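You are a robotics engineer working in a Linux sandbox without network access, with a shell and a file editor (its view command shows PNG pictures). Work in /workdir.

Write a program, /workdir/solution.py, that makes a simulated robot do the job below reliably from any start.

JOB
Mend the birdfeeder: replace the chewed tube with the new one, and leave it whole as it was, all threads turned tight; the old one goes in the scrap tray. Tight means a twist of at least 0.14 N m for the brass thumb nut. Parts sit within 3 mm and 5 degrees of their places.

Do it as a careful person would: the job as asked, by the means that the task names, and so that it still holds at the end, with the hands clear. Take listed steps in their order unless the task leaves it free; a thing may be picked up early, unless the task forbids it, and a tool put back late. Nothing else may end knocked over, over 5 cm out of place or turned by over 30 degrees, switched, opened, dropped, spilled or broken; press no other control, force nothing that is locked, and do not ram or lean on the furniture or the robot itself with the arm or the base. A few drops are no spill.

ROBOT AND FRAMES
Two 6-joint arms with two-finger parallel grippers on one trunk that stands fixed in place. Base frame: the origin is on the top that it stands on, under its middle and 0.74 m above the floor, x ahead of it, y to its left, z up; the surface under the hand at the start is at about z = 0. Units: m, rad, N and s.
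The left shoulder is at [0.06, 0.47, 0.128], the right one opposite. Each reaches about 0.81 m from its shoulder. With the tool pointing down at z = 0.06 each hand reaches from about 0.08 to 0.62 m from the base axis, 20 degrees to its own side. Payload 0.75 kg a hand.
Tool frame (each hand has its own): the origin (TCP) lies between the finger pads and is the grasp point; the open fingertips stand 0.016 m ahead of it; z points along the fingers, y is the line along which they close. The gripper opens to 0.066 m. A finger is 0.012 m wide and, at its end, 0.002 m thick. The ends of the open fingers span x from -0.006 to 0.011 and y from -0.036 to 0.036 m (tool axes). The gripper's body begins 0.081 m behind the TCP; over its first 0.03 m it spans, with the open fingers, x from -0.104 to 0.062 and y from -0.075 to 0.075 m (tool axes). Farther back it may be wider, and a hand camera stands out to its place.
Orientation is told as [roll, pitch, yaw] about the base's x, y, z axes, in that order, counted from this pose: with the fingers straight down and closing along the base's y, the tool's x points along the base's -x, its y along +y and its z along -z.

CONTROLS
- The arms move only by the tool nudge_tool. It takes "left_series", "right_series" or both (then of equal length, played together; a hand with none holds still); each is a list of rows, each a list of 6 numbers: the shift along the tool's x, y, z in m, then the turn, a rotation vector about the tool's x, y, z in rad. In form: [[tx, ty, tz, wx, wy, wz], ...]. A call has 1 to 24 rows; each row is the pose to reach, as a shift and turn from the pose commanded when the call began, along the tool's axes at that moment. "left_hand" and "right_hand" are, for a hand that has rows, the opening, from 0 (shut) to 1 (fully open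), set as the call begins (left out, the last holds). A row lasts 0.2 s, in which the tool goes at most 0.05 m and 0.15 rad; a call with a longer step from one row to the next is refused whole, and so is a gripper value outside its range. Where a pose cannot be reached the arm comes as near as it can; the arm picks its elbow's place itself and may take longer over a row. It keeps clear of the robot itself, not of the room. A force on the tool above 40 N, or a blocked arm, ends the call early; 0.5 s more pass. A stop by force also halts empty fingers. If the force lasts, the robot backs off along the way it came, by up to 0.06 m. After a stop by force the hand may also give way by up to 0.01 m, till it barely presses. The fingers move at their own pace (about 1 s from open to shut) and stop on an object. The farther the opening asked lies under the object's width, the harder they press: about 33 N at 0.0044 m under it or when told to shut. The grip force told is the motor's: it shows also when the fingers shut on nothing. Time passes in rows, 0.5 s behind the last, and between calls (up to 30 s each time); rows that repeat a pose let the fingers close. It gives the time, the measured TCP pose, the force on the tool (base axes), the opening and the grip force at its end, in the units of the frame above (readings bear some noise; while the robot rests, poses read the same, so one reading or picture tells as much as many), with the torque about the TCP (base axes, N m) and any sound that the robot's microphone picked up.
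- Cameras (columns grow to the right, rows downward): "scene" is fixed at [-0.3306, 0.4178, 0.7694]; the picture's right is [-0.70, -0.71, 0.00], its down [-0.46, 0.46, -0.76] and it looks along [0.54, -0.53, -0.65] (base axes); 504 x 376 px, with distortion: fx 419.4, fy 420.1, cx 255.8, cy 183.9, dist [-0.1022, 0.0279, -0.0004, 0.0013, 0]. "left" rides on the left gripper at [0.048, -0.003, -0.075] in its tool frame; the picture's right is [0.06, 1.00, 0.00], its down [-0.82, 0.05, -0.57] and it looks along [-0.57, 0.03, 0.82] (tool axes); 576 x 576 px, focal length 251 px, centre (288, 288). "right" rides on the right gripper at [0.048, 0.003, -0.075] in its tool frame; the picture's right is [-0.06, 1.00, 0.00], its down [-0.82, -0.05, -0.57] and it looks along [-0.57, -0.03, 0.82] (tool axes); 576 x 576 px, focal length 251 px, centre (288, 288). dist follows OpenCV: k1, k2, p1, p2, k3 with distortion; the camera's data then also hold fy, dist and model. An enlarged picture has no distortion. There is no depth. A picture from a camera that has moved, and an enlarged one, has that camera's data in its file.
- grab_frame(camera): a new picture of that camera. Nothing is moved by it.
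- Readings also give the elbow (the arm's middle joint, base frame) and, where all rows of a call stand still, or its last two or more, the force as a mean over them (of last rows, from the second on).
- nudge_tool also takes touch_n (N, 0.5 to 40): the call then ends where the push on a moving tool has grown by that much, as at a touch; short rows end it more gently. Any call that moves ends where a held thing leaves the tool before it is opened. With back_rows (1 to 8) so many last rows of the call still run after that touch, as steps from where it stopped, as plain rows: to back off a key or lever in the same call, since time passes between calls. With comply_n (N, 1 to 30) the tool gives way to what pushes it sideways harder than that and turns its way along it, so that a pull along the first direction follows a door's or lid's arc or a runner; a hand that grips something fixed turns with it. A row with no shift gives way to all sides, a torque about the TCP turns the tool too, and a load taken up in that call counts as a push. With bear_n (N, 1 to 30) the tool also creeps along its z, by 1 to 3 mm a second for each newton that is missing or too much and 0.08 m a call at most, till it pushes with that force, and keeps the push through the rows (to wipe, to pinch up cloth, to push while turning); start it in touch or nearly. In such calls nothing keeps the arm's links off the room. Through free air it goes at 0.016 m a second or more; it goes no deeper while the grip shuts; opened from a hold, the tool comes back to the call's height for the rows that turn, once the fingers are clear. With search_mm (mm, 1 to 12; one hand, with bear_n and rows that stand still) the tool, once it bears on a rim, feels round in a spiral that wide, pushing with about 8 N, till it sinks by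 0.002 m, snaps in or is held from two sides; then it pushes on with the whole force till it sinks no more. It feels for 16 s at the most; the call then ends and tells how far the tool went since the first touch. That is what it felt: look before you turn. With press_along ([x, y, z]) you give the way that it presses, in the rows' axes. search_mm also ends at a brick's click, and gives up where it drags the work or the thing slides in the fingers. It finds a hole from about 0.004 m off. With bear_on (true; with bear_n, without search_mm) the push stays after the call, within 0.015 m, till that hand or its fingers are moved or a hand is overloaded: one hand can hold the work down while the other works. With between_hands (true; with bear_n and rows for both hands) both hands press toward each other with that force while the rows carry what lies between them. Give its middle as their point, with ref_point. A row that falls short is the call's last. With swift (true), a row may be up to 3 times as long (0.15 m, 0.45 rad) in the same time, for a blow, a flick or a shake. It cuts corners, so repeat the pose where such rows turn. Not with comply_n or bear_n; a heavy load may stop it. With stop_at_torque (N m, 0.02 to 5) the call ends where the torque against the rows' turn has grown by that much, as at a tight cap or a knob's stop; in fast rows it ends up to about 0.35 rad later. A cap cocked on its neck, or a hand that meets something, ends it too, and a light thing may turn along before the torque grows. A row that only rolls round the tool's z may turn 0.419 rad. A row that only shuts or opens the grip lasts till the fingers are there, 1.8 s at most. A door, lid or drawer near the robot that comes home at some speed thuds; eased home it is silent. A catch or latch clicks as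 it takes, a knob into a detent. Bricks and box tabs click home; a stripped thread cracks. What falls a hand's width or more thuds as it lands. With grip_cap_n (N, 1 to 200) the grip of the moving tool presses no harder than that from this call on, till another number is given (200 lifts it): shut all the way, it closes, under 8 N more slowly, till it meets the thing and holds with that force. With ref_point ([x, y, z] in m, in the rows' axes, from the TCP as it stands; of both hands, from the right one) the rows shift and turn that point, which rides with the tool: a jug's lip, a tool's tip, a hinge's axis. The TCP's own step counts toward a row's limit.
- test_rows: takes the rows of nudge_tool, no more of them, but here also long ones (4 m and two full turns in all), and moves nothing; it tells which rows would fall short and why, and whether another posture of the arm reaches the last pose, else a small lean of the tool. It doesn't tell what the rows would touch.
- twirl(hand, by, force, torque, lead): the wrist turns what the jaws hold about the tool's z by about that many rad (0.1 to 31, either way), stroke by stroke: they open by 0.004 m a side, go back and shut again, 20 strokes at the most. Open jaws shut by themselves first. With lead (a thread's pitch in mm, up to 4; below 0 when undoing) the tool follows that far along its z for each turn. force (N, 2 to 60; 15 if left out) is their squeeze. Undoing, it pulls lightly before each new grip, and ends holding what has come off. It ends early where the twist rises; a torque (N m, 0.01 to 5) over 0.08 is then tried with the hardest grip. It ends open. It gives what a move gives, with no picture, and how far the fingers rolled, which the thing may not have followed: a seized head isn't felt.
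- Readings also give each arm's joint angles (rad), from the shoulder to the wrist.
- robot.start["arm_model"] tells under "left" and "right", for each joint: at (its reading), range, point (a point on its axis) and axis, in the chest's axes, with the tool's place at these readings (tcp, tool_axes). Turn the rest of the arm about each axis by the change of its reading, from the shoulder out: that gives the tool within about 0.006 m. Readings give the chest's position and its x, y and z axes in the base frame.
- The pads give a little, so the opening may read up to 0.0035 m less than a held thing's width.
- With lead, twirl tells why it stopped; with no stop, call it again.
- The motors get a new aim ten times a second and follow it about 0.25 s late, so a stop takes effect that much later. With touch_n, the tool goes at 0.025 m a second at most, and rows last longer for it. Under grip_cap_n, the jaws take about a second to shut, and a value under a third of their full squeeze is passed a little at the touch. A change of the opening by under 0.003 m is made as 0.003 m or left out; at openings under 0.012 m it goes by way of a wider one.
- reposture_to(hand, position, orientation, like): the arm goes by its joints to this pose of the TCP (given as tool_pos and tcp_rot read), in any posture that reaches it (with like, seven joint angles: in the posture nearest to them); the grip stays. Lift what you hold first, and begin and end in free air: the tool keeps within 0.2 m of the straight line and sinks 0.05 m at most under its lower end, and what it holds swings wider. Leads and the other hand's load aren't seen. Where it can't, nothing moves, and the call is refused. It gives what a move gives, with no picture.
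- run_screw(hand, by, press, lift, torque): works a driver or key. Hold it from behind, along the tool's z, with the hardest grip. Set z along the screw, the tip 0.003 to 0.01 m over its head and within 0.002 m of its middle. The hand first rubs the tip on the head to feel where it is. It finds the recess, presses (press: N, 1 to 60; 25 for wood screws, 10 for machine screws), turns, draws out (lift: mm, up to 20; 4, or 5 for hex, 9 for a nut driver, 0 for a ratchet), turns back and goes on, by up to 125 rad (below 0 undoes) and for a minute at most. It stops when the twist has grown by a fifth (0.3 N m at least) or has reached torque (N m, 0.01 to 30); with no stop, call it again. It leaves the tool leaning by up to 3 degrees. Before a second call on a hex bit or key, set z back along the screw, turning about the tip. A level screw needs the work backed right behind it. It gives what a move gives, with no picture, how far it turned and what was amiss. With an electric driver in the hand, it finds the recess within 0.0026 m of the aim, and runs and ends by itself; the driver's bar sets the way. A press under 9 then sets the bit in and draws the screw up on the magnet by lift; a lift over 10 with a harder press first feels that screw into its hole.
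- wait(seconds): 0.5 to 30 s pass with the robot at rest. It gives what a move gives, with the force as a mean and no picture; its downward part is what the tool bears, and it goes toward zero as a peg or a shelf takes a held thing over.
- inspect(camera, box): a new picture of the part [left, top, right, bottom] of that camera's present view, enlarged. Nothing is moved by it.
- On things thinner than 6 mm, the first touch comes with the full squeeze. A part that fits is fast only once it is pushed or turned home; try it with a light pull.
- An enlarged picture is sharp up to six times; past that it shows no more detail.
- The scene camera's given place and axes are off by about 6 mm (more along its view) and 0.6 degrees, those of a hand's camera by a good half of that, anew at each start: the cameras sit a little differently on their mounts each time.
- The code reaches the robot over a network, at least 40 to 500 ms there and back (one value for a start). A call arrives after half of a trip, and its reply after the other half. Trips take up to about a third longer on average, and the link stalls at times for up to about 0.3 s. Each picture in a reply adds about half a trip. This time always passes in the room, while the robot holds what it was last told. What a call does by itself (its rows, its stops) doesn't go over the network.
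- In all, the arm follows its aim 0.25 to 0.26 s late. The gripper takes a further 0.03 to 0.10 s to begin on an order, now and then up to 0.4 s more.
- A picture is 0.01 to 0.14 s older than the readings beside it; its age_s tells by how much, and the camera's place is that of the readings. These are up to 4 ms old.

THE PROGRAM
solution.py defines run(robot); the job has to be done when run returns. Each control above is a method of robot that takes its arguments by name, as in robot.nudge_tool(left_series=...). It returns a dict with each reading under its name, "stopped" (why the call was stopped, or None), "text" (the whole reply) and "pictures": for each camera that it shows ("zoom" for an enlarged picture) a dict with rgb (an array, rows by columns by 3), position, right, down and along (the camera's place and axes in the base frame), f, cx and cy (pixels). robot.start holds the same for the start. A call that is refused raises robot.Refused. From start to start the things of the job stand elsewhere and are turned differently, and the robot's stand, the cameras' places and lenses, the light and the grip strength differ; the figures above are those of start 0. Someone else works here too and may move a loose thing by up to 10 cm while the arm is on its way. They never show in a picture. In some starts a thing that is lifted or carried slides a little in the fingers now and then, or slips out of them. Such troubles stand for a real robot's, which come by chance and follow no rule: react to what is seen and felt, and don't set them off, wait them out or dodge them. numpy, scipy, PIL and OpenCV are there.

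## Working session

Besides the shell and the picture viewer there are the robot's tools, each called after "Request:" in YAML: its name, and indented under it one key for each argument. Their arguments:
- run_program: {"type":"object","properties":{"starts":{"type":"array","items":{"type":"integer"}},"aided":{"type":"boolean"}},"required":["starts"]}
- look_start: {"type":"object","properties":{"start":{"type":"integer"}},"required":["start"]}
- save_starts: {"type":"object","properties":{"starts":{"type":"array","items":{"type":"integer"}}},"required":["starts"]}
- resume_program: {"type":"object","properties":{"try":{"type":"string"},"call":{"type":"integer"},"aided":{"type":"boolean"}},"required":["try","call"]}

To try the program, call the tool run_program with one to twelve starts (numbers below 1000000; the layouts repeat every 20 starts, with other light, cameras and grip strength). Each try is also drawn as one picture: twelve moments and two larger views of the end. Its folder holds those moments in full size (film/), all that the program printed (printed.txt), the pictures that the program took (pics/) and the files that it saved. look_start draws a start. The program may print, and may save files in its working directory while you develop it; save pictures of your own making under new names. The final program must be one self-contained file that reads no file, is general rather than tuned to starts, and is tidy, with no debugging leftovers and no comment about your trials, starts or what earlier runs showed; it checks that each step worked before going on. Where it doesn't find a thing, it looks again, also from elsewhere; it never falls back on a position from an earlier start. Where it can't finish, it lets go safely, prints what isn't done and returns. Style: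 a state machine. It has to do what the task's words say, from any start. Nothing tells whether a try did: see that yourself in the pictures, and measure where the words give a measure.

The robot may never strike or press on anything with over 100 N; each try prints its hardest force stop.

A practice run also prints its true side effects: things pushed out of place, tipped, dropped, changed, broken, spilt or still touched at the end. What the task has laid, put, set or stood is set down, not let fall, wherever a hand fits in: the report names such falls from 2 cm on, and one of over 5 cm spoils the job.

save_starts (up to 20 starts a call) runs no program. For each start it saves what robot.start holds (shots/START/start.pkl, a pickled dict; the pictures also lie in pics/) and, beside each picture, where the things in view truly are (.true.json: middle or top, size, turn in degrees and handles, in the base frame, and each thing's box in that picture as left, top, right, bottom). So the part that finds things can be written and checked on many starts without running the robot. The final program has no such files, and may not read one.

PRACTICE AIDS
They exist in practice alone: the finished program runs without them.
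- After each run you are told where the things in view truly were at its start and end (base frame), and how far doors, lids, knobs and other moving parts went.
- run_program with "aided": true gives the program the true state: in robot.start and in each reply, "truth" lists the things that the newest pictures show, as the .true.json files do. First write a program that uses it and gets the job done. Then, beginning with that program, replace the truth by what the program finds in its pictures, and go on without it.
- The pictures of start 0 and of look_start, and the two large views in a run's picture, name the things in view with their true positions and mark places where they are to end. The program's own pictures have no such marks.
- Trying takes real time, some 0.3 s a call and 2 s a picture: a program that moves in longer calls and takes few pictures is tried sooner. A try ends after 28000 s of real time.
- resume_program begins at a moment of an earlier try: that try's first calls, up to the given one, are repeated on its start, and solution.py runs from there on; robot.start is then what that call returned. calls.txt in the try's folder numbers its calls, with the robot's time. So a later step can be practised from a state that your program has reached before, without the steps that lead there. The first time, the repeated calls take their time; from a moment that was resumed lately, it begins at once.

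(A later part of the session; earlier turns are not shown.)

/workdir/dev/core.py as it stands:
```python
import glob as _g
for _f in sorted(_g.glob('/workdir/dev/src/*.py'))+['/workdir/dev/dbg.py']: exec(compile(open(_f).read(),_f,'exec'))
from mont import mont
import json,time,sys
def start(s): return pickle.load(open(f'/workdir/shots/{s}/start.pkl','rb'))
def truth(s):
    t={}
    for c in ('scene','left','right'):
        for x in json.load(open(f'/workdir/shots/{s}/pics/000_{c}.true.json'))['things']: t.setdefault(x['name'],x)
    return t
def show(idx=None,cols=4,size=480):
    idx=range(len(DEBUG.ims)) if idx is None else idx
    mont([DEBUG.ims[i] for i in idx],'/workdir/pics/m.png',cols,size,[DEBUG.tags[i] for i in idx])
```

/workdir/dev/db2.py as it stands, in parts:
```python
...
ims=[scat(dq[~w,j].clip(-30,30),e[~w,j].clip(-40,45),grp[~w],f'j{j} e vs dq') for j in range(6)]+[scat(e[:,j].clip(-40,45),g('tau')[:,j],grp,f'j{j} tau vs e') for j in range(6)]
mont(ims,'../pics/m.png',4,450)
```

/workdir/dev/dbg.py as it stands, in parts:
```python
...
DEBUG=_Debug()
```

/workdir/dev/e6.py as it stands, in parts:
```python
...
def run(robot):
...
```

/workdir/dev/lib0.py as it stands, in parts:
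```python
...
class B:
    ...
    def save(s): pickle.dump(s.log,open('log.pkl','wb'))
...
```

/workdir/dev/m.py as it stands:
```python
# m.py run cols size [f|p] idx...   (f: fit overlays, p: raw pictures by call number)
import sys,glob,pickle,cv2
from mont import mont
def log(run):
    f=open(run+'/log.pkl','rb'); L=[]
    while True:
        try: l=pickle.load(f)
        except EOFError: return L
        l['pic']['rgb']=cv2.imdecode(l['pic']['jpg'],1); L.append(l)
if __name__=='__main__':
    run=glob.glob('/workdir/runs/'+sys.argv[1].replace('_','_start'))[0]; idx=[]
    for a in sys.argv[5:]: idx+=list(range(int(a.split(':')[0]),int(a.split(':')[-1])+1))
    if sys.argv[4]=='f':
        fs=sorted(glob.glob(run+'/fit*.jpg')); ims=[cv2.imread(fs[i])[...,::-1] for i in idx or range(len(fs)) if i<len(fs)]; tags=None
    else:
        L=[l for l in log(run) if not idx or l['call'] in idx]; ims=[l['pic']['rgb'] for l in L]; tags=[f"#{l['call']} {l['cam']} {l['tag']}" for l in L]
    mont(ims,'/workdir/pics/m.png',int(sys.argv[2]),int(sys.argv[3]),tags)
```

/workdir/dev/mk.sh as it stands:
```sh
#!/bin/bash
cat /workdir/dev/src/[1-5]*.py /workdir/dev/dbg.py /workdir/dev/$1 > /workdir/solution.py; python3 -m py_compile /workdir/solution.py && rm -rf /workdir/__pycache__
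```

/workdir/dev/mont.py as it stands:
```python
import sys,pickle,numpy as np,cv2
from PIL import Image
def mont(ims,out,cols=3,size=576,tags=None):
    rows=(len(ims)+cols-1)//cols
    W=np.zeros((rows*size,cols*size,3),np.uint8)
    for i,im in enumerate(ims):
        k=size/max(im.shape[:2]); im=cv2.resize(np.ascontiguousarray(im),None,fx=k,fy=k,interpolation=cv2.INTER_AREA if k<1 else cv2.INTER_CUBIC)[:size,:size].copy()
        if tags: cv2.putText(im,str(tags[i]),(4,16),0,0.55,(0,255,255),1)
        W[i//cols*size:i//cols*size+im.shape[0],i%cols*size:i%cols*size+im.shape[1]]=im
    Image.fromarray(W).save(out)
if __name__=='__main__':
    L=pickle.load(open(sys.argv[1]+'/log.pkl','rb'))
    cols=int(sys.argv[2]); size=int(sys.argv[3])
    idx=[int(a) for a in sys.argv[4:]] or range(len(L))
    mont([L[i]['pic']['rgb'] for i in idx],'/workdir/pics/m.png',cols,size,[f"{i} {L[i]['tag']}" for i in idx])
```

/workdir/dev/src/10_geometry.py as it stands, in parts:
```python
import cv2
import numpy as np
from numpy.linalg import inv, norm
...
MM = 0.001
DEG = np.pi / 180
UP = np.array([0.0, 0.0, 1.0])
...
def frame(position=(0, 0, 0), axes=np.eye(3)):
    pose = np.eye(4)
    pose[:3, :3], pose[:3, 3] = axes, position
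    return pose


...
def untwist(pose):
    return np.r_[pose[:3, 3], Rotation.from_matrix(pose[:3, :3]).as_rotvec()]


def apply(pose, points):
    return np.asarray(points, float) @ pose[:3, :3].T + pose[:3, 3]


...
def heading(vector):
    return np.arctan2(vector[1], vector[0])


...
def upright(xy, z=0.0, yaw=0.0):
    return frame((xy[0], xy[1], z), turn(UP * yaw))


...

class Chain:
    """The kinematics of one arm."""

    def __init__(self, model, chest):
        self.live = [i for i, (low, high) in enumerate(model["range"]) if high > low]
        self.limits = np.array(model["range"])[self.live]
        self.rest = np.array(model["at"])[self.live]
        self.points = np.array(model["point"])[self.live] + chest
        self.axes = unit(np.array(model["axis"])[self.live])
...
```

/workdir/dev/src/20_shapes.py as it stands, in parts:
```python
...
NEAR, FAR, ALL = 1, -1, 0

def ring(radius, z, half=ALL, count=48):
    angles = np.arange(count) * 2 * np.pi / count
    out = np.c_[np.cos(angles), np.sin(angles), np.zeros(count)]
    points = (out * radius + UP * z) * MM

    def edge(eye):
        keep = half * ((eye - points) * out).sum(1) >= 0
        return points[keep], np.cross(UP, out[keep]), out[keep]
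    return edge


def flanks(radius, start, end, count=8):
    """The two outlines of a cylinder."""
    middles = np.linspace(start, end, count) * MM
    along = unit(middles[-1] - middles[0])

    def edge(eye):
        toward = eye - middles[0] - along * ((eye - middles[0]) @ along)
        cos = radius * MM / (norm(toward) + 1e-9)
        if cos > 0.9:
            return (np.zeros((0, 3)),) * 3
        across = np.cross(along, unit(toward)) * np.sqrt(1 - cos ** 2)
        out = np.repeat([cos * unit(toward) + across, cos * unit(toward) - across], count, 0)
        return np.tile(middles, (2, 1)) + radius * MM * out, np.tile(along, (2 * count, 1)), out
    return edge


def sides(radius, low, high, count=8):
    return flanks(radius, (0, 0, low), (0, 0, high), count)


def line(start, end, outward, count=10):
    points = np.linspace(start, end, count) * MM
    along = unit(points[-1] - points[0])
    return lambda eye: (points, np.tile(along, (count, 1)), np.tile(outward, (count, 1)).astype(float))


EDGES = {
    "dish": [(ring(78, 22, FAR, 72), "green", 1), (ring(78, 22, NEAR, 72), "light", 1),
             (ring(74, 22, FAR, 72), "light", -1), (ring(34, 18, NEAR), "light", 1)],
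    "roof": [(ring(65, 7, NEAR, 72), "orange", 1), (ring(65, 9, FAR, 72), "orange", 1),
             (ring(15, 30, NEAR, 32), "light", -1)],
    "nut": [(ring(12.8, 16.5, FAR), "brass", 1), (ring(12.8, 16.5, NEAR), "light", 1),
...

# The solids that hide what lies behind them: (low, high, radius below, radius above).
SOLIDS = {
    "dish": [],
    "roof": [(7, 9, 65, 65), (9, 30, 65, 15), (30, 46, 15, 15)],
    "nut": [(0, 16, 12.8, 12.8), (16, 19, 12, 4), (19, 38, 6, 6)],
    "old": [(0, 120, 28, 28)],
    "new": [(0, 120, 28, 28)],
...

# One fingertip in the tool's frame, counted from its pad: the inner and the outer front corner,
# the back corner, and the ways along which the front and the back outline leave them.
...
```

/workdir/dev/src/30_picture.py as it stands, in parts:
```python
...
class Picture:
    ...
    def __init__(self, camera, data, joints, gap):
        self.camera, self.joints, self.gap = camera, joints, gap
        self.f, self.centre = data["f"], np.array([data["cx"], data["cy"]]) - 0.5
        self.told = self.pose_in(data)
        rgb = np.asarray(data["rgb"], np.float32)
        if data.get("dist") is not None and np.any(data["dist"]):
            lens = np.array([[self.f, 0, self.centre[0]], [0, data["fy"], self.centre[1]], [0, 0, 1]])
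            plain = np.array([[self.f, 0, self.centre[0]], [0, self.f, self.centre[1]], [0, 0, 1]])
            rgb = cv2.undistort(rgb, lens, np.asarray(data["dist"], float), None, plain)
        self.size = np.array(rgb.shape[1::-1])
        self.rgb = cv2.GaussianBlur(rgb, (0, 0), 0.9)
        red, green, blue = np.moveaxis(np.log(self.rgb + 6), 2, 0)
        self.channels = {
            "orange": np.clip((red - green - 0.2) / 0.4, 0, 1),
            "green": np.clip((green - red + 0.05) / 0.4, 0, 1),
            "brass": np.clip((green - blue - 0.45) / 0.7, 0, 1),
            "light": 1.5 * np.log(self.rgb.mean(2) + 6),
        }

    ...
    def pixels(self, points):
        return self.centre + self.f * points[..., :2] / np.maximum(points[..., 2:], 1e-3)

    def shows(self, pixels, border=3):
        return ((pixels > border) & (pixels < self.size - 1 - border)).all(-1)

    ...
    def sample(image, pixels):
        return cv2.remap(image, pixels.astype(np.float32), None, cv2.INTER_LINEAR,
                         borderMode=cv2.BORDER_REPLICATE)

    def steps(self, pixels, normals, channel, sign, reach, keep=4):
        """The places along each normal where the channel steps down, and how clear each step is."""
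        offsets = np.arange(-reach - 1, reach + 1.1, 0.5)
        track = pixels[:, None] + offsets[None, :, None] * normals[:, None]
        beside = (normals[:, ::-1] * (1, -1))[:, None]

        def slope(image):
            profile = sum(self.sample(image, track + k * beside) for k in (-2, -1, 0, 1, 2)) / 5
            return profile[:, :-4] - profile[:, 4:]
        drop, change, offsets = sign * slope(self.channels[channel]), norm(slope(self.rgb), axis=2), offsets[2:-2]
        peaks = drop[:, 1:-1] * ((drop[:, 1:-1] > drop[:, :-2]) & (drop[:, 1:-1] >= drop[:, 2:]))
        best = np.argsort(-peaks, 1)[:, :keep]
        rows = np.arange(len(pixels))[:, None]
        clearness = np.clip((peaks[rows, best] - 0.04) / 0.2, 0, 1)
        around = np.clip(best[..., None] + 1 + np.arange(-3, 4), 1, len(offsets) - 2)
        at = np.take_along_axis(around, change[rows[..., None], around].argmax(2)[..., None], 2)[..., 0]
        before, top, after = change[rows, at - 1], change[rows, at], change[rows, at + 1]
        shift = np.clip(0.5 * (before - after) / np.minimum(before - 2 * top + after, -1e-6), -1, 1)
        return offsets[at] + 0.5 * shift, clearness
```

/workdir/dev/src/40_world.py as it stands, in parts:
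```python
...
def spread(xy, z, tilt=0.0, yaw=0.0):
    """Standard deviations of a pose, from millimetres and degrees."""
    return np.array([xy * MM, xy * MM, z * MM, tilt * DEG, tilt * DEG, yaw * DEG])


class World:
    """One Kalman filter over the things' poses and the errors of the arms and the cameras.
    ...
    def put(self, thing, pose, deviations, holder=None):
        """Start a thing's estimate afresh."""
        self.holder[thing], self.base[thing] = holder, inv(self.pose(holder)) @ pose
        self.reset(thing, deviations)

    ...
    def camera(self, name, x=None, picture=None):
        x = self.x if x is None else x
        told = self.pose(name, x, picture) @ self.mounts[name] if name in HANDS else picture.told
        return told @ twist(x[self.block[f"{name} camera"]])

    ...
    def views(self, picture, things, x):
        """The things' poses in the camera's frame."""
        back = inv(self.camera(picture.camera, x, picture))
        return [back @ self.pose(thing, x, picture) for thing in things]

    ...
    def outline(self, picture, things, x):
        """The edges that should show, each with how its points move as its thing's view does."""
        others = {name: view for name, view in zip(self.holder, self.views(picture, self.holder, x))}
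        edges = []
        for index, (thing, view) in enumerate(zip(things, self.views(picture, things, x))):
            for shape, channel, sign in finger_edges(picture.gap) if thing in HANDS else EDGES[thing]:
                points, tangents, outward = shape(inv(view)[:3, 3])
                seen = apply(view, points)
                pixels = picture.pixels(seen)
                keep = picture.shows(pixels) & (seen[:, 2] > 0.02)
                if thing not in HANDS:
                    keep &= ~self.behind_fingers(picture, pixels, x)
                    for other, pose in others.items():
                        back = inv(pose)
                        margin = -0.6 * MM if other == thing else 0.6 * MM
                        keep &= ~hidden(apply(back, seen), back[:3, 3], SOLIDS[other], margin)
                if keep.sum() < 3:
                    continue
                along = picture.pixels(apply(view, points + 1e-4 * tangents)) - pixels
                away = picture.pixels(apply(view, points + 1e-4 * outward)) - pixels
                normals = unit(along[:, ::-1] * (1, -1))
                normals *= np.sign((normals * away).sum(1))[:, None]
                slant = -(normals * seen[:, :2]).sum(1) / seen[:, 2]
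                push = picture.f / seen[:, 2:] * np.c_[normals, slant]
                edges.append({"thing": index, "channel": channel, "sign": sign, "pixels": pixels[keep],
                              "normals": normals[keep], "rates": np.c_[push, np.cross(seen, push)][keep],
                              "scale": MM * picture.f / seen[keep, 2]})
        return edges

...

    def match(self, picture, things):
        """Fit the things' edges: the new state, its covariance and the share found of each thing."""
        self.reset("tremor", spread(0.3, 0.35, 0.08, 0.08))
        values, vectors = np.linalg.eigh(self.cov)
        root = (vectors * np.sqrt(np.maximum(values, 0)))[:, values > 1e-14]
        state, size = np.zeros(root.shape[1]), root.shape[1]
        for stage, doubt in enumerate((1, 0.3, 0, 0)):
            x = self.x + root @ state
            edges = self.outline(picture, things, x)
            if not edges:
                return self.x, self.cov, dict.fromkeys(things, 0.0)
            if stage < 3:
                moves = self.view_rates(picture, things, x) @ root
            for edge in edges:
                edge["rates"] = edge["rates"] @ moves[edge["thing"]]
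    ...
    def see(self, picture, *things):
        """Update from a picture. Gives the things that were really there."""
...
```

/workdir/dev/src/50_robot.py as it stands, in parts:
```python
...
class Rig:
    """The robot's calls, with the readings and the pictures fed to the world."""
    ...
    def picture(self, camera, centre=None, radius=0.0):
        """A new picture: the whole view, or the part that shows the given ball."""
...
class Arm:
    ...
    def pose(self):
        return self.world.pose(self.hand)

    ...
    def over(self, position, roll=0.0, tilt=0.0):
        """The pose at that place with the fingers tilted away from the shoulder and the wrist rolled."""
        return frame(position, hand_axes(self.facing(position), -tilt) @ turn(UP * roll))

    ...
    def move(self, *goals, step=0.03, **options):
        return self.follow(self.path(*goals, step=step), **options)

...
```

Request:
resume_program:
  try: "009_start0"
  call: 63
  aided: true

```text
start 0: the program ran to its end; ended at 281 s after 79 calls; force stops 0; side effects: bf nut is still touched; picture: runs/011_start0/film.png
truly, at the start (base frame, m): new tube middle [0.173, 0.26, 0.06], turned -116.0 degrees; feeder roof middle [0.15, 0.03, 0.142], turned -90.0 degrees; brass thumb nut middle [0.15, 0.03, 0.184], turned -90.0 degrees; chewed tube middle [0.15, 0.03, 0.066], turned -90.0 degrees; scrap top [0.15, -0.24, 0.004], turned -90.0 degrees; bird seed carton middle [0.53, 0.4, 0.095], turned -78.0 degrees; feeder dish middle [0.15, 0.03, 0.086], turned -90.0 degrees; feeder leaflet middle [0.462, -0.042, 0.133], turned -73.0 degrees; scrap tray middle [0.15, -0.24, 0.02], turned -90.0 degrees
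truly, at the end (base frame, m): new tube middle [0.173, 0.26, 0.06], turned -116.0 degrees; feeder roof middle [0.152, 0.027, 0.142], turned -94.0 degrees; brass thumb nut middle [0.152, 0.027, 0.184], turned -97.0 degrees; chewed tube middle [0.152, 0.027, 0.066], turned -94.0 degrees; scrap top [0.15, -0.24, 0.004], turned -90.0 degrees; scrap tray middle [0.15, -0.24, 0.02], turned -90.0 degrees; feeder dish middle [0.152, 0.027, 0.086], turned -94.0 degrees; feeder leaflet middle [0.462, -0.042, 0.133], turned -73.0 degrees
 -0.512 Fz 6 Tz 0.02 
turn 27 nut:[150, 30, 187] y-90.0 t0 dish:[150, 30, 86] y-89.0 t0 [146.5  30.7 188.9] r -0.507 Fz 2 Tz 0.02 
turn 33 nut:[151, 30, 187] y90.0 t0 dish:[151, 30, 86] y-90.0 t0 [147.5  32.3 191.1] r -0.511 Fz 0 Tz 0.03 
turn 39 nut:[151, 30, 186] y-90.0 t0 dish:[151, 30, 86] y-91.0 t0 [147.3  31.1 191.4] r -0.515 Fz 3 Tz 0.01 
turn 45 nut:[151, 29, 186] y90.0 t0 dish:[151, 29, 86] y-91.0 t0 [147.4  31.5 192. ] r -0.510 Fz 2 Tz 0.05 
turn 51 nut:[151, 29, 185] y-90.0 t0 dish:[151, 29, 86] y-91.0 t0 [147.4  30.8 191.5] r -0.510 Fz 7 Tz 0.01 
turn 57 nut:[152, 29, 185] y90.0 t0 dish:[152, 29, 86] y-93.0 t0 [148.5  31.5 193. ] r -0.514 Fz 3 Tz 0.06 
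turn 63 nut:[151, 29, 184] y-80.0 t0 dish:[151, 29, 86] y-93.0 t0 [147.2  30.9 193.9] r -0.317 Fz 4 Tz -0.20 stopped in row 13 (left hand): the torque grew by the amount asked; the commanded pose is now the measured one
press 65 nut:[151, 29, 184] y-79.0 t0 dish:[151, 29, 86] y-92.0 t0 [147.4  30.8 193.7] r -0.295 Fz 20 Tz -0.01 
t 66 nut:[151, 29, 184] y-81.0 t0 dish:[151, 29, 86] y-92.0 t0 [147.4  30.9 193.7] r -0.338 Fz 12 Tz 0.19 
t 67 nut:[151, 29, 184] y-84.0 t0 dish:[151, 29, 86] y-93.0 t0 [147.7  30.5 193.7] r -0.398 Fz 16 Tz 0.20 
t 68 nut:[152, 28, 184] y-87.0 t0 dish:[152, 28, 86] y-93.0 t0 [148.   30.  193.6] r -0.456 Fz 17 Tz 0.29 
t 69 nut:[152, 28, 184] y-90.0 t0 dish:[152, 28, 86] y-93.0 t0 [148.   30.1 193.6] r -0.508 Fz 10 Tz 0.29 
t 70 nut:[152, 28, 184] y-93.0 t0 dish:[152, 28, 86] y-93.0 t0 [148.1  30.1 193.4] r -0.577 Fz 15 Tz 0.29 
t 71 nut:[152, 28, 184] y-95.0 t0 dish:[152, 28, 86] y-93.0 t0 [148.1  30.  193.2] r -0.631 Fz 9 Tz 0.39 
t 72 nut:[152, 28, 184] y-96.0 t0 dish:[152, 28, 86] y-94.0 t0 [148.2  29.8 192.8] r -0.684 Fz 10 Tz 0.38 
t 73 nut:[152, 28, 184] y-96.0 t0 dish:[152, 28, 86] y-94.0 t0 [148.3  29.7 192.3] r -0.747 Fz 9 Tz 0.36 
t 74 nut:[152, 28, 184] y-96.0 t0 dish:[152, 28, 86] y-94.0 t0 [148.2  29.6 192.2] r -0.810 Fz 13 Tz 0.30 
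t 75 nut:[152, 28, 184] y-96.0 t0 dish:[152, 28, 86] y-94.0 t0 [148.2  29.6 191.9] r -0.873 Fz 9 Tz 0.34 
t 76 nut:[152, 28, 184] y-96.0 t0 dish:[152, 28, 86] y-94.0 t0 [148.7  29.6 191.7] r -0.929 Fz 12 Tz 0.35 
t 77 nut:[152, 27, 184] y-96.0 t0 dish:[152, 27, 86] y-94.0 t0 [149.1  29.8 191.5] r -0.993 Fz 10 Tz 0.26 
t 78 nut:[152, 27, 184] y-96.0 t0 dish:[152, 27, 86] y-94.0 t0 [149.5  29.9 191.1] r -1.051 Fz 16 Tz 0.36 
t 79 nut:[152, 27, 184] y-97.0 t0 dish:[152, 27, 86] y-94.0 t0 [150.3  30.3 191.3] r -1.119 Fz 13 Tz 0.21
```

```bash
cd /workdir; head -14 runs/011_start0/printed.txt | cut -c1-260; python3 dev/m.py 011_0 1 500 p
```

```text
['stopped', 'text', 'time_s', 'left_tool_pos', 'left_tcp_rot', 'left_force', 'left_ft_torque', 'left_finger_gap', 'left_gripper_force', 'left_joint angles', 'left_elbow', 'right_tool_pos', 'right_tcp_rot', 'right_force', 'right_ft_torque', 'right_finger_gap', 
runup [  0.5   0.7 -22.4  46.4  17.4 -12.3]
start 1 nut:[150, 30, 189] y-93.0 t2 dish:[150, 30, 86] y-90.0 t0 [146.3  30.2 190.9] r 2.618 Fz -0 Tz 0.02 
over 6 nut:[152, 31, 194] y-93.0 t2 dish:[150, 30, 86] y-90.0 t0 [148.2  30.5 195.6] r 2.614 Fz -4 Tz 0.01 
down 7 nut:[152, 30, 190] y-93.0 t3 dish:[150, 30, 86] y-90.0 t0 [148.2  29.7 192.5] r 2.613 Fz 5 Tz 0.01 
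up 8 nut:[152, 30, 211] y-93.0 t2 dish:[150, 30, 86] y-90.0 t0 [148.2  29.8 212.8] r 2.613 Fz -2 Tz -0.01 
over 10 nut:[153, 30, 194] y-93.0 t2 dish:[150, 30, 86] y-90.0 t0 [149.5  30.3 196.5] r 2.608 Fz -2 Tz 0.03 
down 11 nut:[153, 30, 190] y-92.0 t3 dish:[150, 30, 86] y-90.0 t0 [149.5  29.7 192.4] r 2.612 Fz 9 Tz -0.03 
up 12 nut:[153, 31, 209] y-93.0 t2 dish:[150, 30, 86] y-90.0 t0 [149.8  30.8 211.5] r 2.610 Fz -0 Tz -0.02 
over 13 nut:[155, 30, 194] y-93.0 t2 dish:[150, 30, 86] y-90.0 t0 [151.4  30.1 195.6] r 2.604 Fz -5 Tz -0.01 
down 14 nut:[156, 28, 190] y-92.0 t1 dish:[150, 30, 86] y-90.0 t0 [152.1  28.4 192. ] r 2.614 Fz 13 Tz -0.04 
up 15 nut:[156, 28, 211] y-92.0 t1 dish:[150, 30, 86] y-90.0 t0 [151.8  28.2 212.5] r 2.609 Fz -4 Tz 0.03 
on 20 nut:[150, 30, 188] y-91.0 t0 dish:[150, 30, 86] y-89.0 t0 [146.4  30.3 189.9] r 2.623 Fz 16 Tz -0.03 
turn 21 nut:[150, 30, 188] y90.0 t0 dish:[150, 30, 86] y-89.0 t0 [146.6  30.6 188.9] r -0.512 Fz 6 Tz 0.02 
```

View /workdir/pics/m.png

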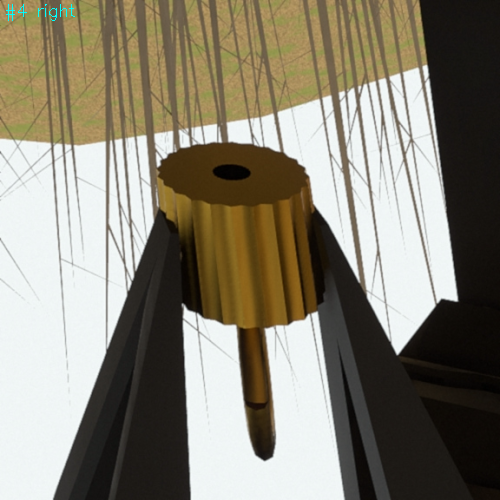

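```bash
cd /workdir/dev; cat >> core.py <<'E'
import m as _m, functools, copy
@functools.cache
def log(run): return {l['call']:l for l in _m.log('/workdir/runs/'+run.replace('_','_start'))}
def at(run,call):
    l=log(run)[call]; w=World(start(int(run.split('_')[1])%20)); vars(w).update(copy.deepcopy(l['world']))
    return w,w.picture(l['cam'],l['pic']),{t['name']:t for t in l['truth'] or []}
E
cat > t8.py <<'E'
from core import *
EDGES['old']=[(ring(28,120),'light',1),(ring(25,120),'light',-1),(sides(28,25,105,12),'brass',1)]
EDGES['new']=[(ring(28,120),'light',1),(ring(25,120),'light',-1)]
SOLIDS['old']=SOLIDS['new']=[]
ims=[]
def unroll(w,pic,n):
    v=w.views(pic,[n],w.x)[0]; e=inv(v)[:3,3]; a=heading(e)+np.linspace(-1.4,1.4,314); z=np.arange(125,-5,-.2)*MM
    P=np.stack(np.broadcast_arrays(.028*np.cos(a)[None],.028*np.sin(a)[None],z[:,None]),-1)
    im=pic.sample(pic.rgb,pic.pixels(apply(v,P))).astype(np.uint8)
    u=np.arange(-70,70,.2)*MM; P=np.stack(np.broadcast_arrays(u[None],0,z[:,None]),-1)
    im=np.hstack([im,pic.sample(pic.rgb,pic.pixels(apply(v,P))).astype(np.uint8)])
    for k in range(0,121,10): y=int((125-k)*5); cv2.line(im,(0,y),(im.shape[1],y),(0,255,255) ,1) if k%50==0 else cv2.line(im,(140,y),(170,y),(0,255,255),1); cv2.putText(im,str(k),(0,y),0,.4,(255,255,0))
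    ims.append(im)
w,pic,T=at('009_0',94); del w.holder['roof']; w.put('old',upright(w.pose('dish')[:2,3],.006,np.pi/2),spread(1,.2),'dish'); print(w.see(pic,'dish','old')); unroll(w,pic,'old')
w,pic,T=at('009_0',105); del w.holder['roof']; t=T['new tube']; w.put('new',upright(t['centre'],0,t['yaw']*DEG),spread(4,.2)); print(w.see(pic,'new'),w.pose('new')[:3,3],t)
for c in (107,103):
    pic=at('009_0',c)[1]; print(w.see(pic,'new'),w.pose('new')[:3,3])
unroll(w,pic,'new')
from PIL import Image
show(None,4,400); Image.fromarray(np.vstack([cv2.resize(np.hstack(ims),(1600,512),interpolation=cv2.INTER_AREA),np.array(Image.open('../pics/m.png'))])).save('../pics/m.png')
E
python3 t8.py
```

```text
['dish', 'old']
['new'] [0.1703 0.2606 0.    ] {'name': 'new tube', 'centre': [0.173, 0.26, 0.06], 'size': [0.122, 0.056, 0.12], 'yaw': -116.0, 'tilt': 0, 'foot_top_z': [0.0, 0.12]}
['new'] [0.1702 0.2607 0.0001]
['new'] [0.17   0.261  0.0001]
```

View /workdir/pics/m.png

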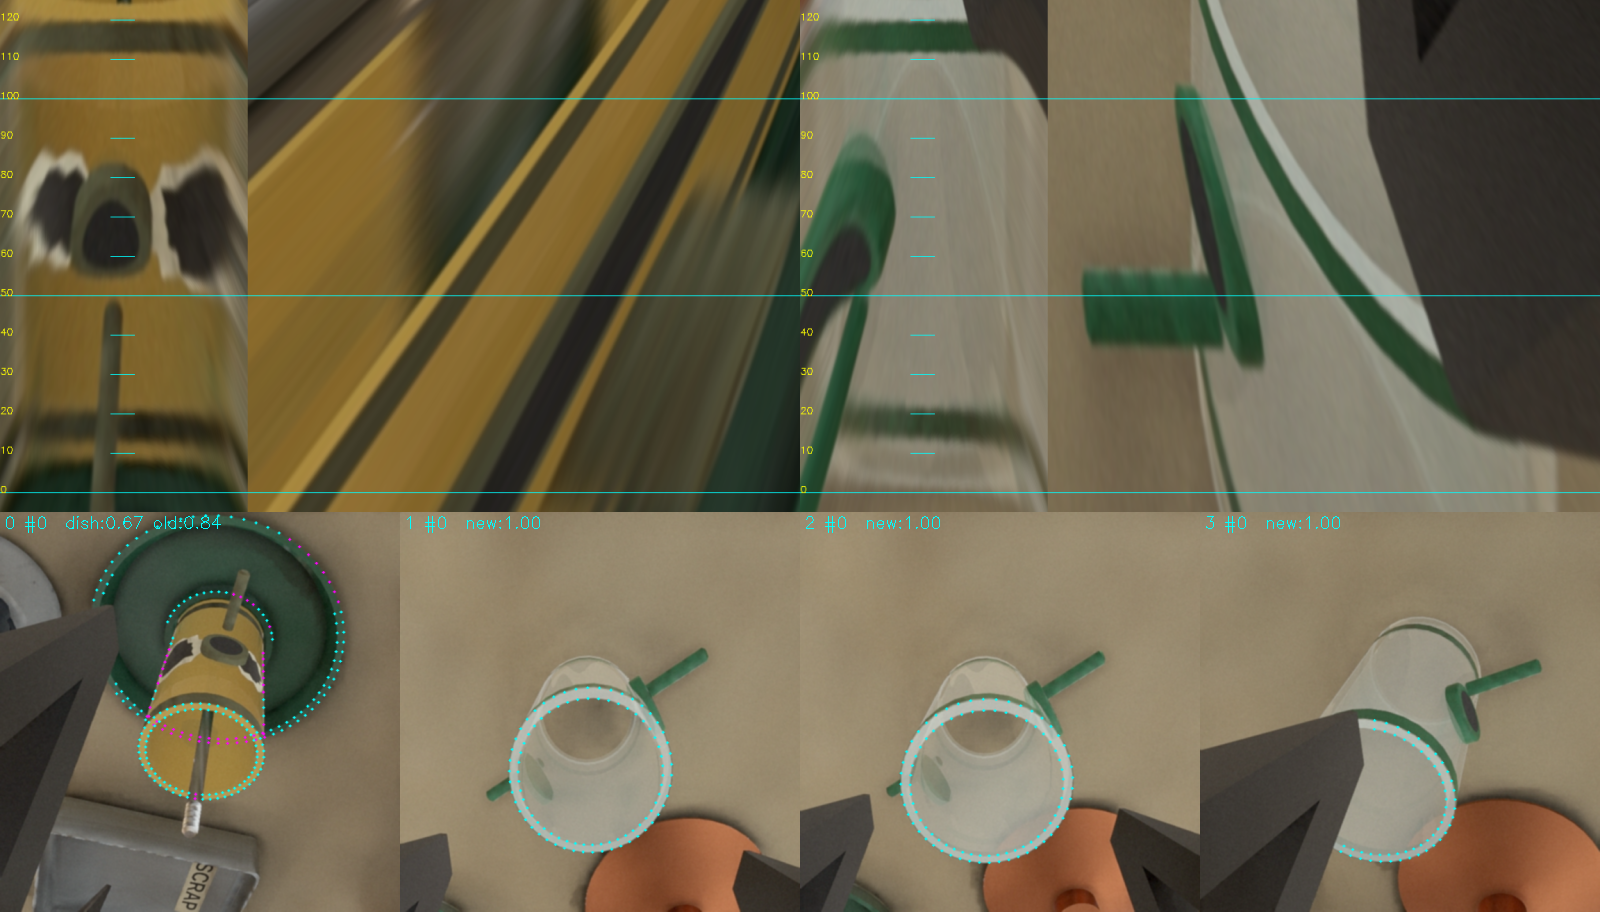

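```bash
cd /workdir/dev; python3 - <<'E'
s=open('src/20_shapes.py').read()
a=s.index("def ring("); b=s.index("def flanks(")
s=s[:a]+'''def ring(radius, z, half=ALL, count=48):
    angles = np.arange(count) * 2 * np.pi / count
    out = np.c_[np.cos(angles), np.sin(angles), np.zeros(count)]
    points, tangents = (out * radius + UP * z) * MM, np.cross(UP, out)

    def edge(eye):
        near = np.sign(((eye - points) * out).sum(1))
        keep = half * near >= 0
        return points[keep], tangents[keep], (out - near[:, None] * UP)[keep]
    return edge


'''+s[b:]
a=s.index("EDGES = {"); b=s.index("# The solids")
s=s[:a]+'''def wall(distance, length, outward):
    """The outline of one of the tray's walls: its foot from outside, its top from inside."""
    middle, half = np.multiply(outward, distance), np.cross(UP, outward) * length / 2
    foot, top = (line(middle - half + UP * z, middle + half + UP * z, outward, 16) for z in (0, 40))
    return lambda eye: (foot if eye @ outward > distance * MM else top)(eye)


def tube(band_channel, sign):
    return [(ring(28, 120), "light", 1), (ring(25, 120), "light", -1), (sides(28, 26, 108), "any", 1),
            (ring(28, 112, NEAR), band_channel, sign), (ring(28, 22, NEAR, 32), band_channel, -sign),
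            (ring(28, 14, NEAR, 32), band_channel, sign)]


PERCHES = [(flanks(2.75, (end * 32, 0, 47), (end * 59, 0, 47), 7), "any", 1) for end in (1, -1)]
EDGES = {
    "dish": [(ring(78, 22, FAR, 72), "green", 1), (ring(78, 22, NEAR, 72), "any", 1),
             (ring(74, 22, FAR, 72), "light", -1), (ring(34, 18, NEAR), "light", 1)],
    "roof": [(ring(65, 7, NEAR, 72), "orange", 1), (ring(65, 9, FAR, 72), "orange", 1),
             (ring(15, 30, NEAR, 32), "any", 1), (ring(15, 46, NEAR, 32), "any", 1),
             (sides(15, 33, 44, 5), "any", 1)],
    "nut": [(ring(12.8, 16.5, FAR), "brass", 1), (ring(12.8, 16.5, NEAR), "light", 1),
            (ring(12.8, 0, NEAR), "brass", 1), (sides(13, 3, 14, 5), "brass", 1)],
    "old": tube("light", -1) + PERCHES,
    "new": tube("green", 1) + PERCHES,
    "tray": [(wall(*sizes, way), "blue", 1) for sizes, ways in (((90, 140), ((1, 0, 0), (-1, 0, 0))),
                                                                ((85, 150), ((0, 1, 0), (0, -1, 0))))
             for way in ways],
}

'''+s[b:]
open('src/20_shapes.py','w').write(s)

s=open('src/30_picture.py').read()
s=s.replace("        red, green, blue = np.moveaxis(np.log(self.rgb + 6), 2, 0)\n","        logs = np.log(self.rgb + 6)\n        red, green, blue = np.moveaxis(logs, 2, 0)\n")
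s=s.replace('''            "light": 1.5 * np.log(self.rgb.mean(2) + 6),
''','''            "blue": blue - red,
            "light": 1.5 * np.log(self.rgb.mean(2) + 6),
            "any": 0.7 * logs,
''')
s=s.replace('''        peaks = drop''','''        if channel == "any":
            drop = norm(drop, axis=2)
        peaks = drop''')
s=s.replace('''    def steps(''','''    def contrast(self, pixels, normals, channel, sign, reach):
        """How clearly the channel steps down across each pixel, from 0 to 1."""
        image = self.channels[channel]
        drop = sign * (self.sample(image, pixels - reach * normals) - self.sample(image, pixels + reach * normals))
        clearness = np.clip(0.5 * norm(drop, axis=2), 0, 0.12) if channel == "any" else np.clip(drop, -0.1, 0.2)
        return clearness / 0.2 * self.shows(pixels)

    def steps(''')
open('src/30_picture.py','w').write(s)

s=open('src/40_world.py').read()
s=s.replace('''"scale": MM * picture.f / seen[keep, 2]})''','''"scale": MM * picture.f / seen[keep, 2], "seen": seen[keep], "shape": shape})''')
s=s.replace("def match(self, picture, things):","def match(self, picture, things, doubt=1.0):").replace("enumerate((1, 0.3, 0, 0))","enumerate((doubt, 0.3 * doubt, 0, 0))")
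s+='''
    def scan(self, picture, things, poses, shifts, reach, leave_out=()):
        """How well the edges show with the first thing at each of the poses, shifted by each of the shifts."""
        thing, eye = things[0], self.camera(picture.camera, picture=picture)
        trial = copy.copy(self)
        trial.holder, trial.base, trial.x = {**self.holder, thing: None}, dict(self.base), self.x.copy()
        trial.x[self.block[thing]] = 0
        scores = np.zeros((len(poses), len(shifts)))
        for score, pose in zip(scores, poses):
            trial.base[thing], count = pose, 0
            middle = apply(inv(eye) @ pose, UP * SIZES[thing][1] / 2)
            if middle[2] < 0.03 or not picture.shows(picture.pixels(middle), -20):
                continue
            for edge in trial.outline(picture, things, trial.x):
                if all(edge["shape"] is not shape for shape, _, _ in leave_out):
                    pixels = picture.pixels(edge["seen"] + (shifts @ eye[:3, :3])[:, None])
                    across = np.maximum(reach / MM * edge["scale"], 1.3)[:, None]
                    score += picture.contrast(pixels, edge["normals"], edge["channel"], edge["sign"], across).sum(1)
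                    count += len(across)
            score /= max(count, 50) + 10
        return scores

    def candidates(self, picture, things, centre, radius, attitudes, leave_out=()):
        """The likeliest poses of a thing on the table round the centre, best first, each with its score."""
        pitch = SEARCH_PITCH[things[0]]
        tiles = [tile for tile in grid(0.06, radius + 0.06) + (*centre[:2], 0)
                 if norm(tile[:2] - centre[:2]) < radius + 0.03 and -0.15 < tile[0] < 0.55]
        poses = [frame(tile) @ attitude for tile in tiles for attitude in attitudes]
        shifts = grid(pitch, 0.031)
        scores = self.scan(picture, things, poses, shifts, 0.65 * pitch, leave_out)
        found = []
        for i in np.argsort(-scores.max(1))[:20]:
            pose = frame(shifts[scores[i].argmax()]) @ poses[i]
            if all(norm(untwist(inv(pose) @ other) * (1, 1, 1, 0.02, 0.02, 0)) > 0.02 for _, other in found):
                found.append((scores[i].max(), pose))
        return found
'''
open('src/40_world.py','w').write(s)
s=open('src/10_geometry.py').read()
s=s.replace("import cv2\n","import copy\n\nimport cv2\n")
s=s.replace("class Chain:",'''def grid(pitch, half):
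    """Level shifts on a square grid."""
    steps = np.arange(-int(half / pitch), int(half / pitch) + 1) * pitch
    return np.stack(np.meshgrid(steps, steps, [0.0], indexing="ij"), -1).reshape(-1, 3)


class Chain:''')
open('src/10_geometry.py','w').write(s)
s=open('src/20_shapes.py').read()
s=s.replace("# One fingertip",'''# Each thing's radius and height, and the pitch of the grid on which it is searched for, in metres.
SIZES = {"dish": (0.078, 0.171), "roof": (0.065, 0.046), "nut": (0.013, 0.038),
         "old": (0.061, 0.12), "new": (0.061, 0.12), "tray": (0.12, 0.04)}
SEARCH_PITCH = {"dish": 0.005, "roof": 0.005, "nut": 0.003, "old": 0.003, "new": 0.003, "tray": 0.01}

# One fingertip''')
open('src/20_shapes.py','w').write(s)
E
cat > e7.py <<'E'


def run(robot):
    DEBUG.save=True
    rig=Rig(robot); w=rig.world
    for h,s in(('left',1),('right',-1)):
        a=rig.arms[h]; a.move(a.over(np.array([.27,.42*s,.31]))); w.see(rig.picture(h,a.pose[:3,3],.05),h); rig.picture(h)
    rig.picture('scene')
    for h,s in(('left',1),('right',-1)):
        a=rig.arms[h]; a.move(a.over(np.array([.12,.27*s,.3]))); rig.picture(h)
E
./mk.sh e7.py
```

```text
(no output)
```

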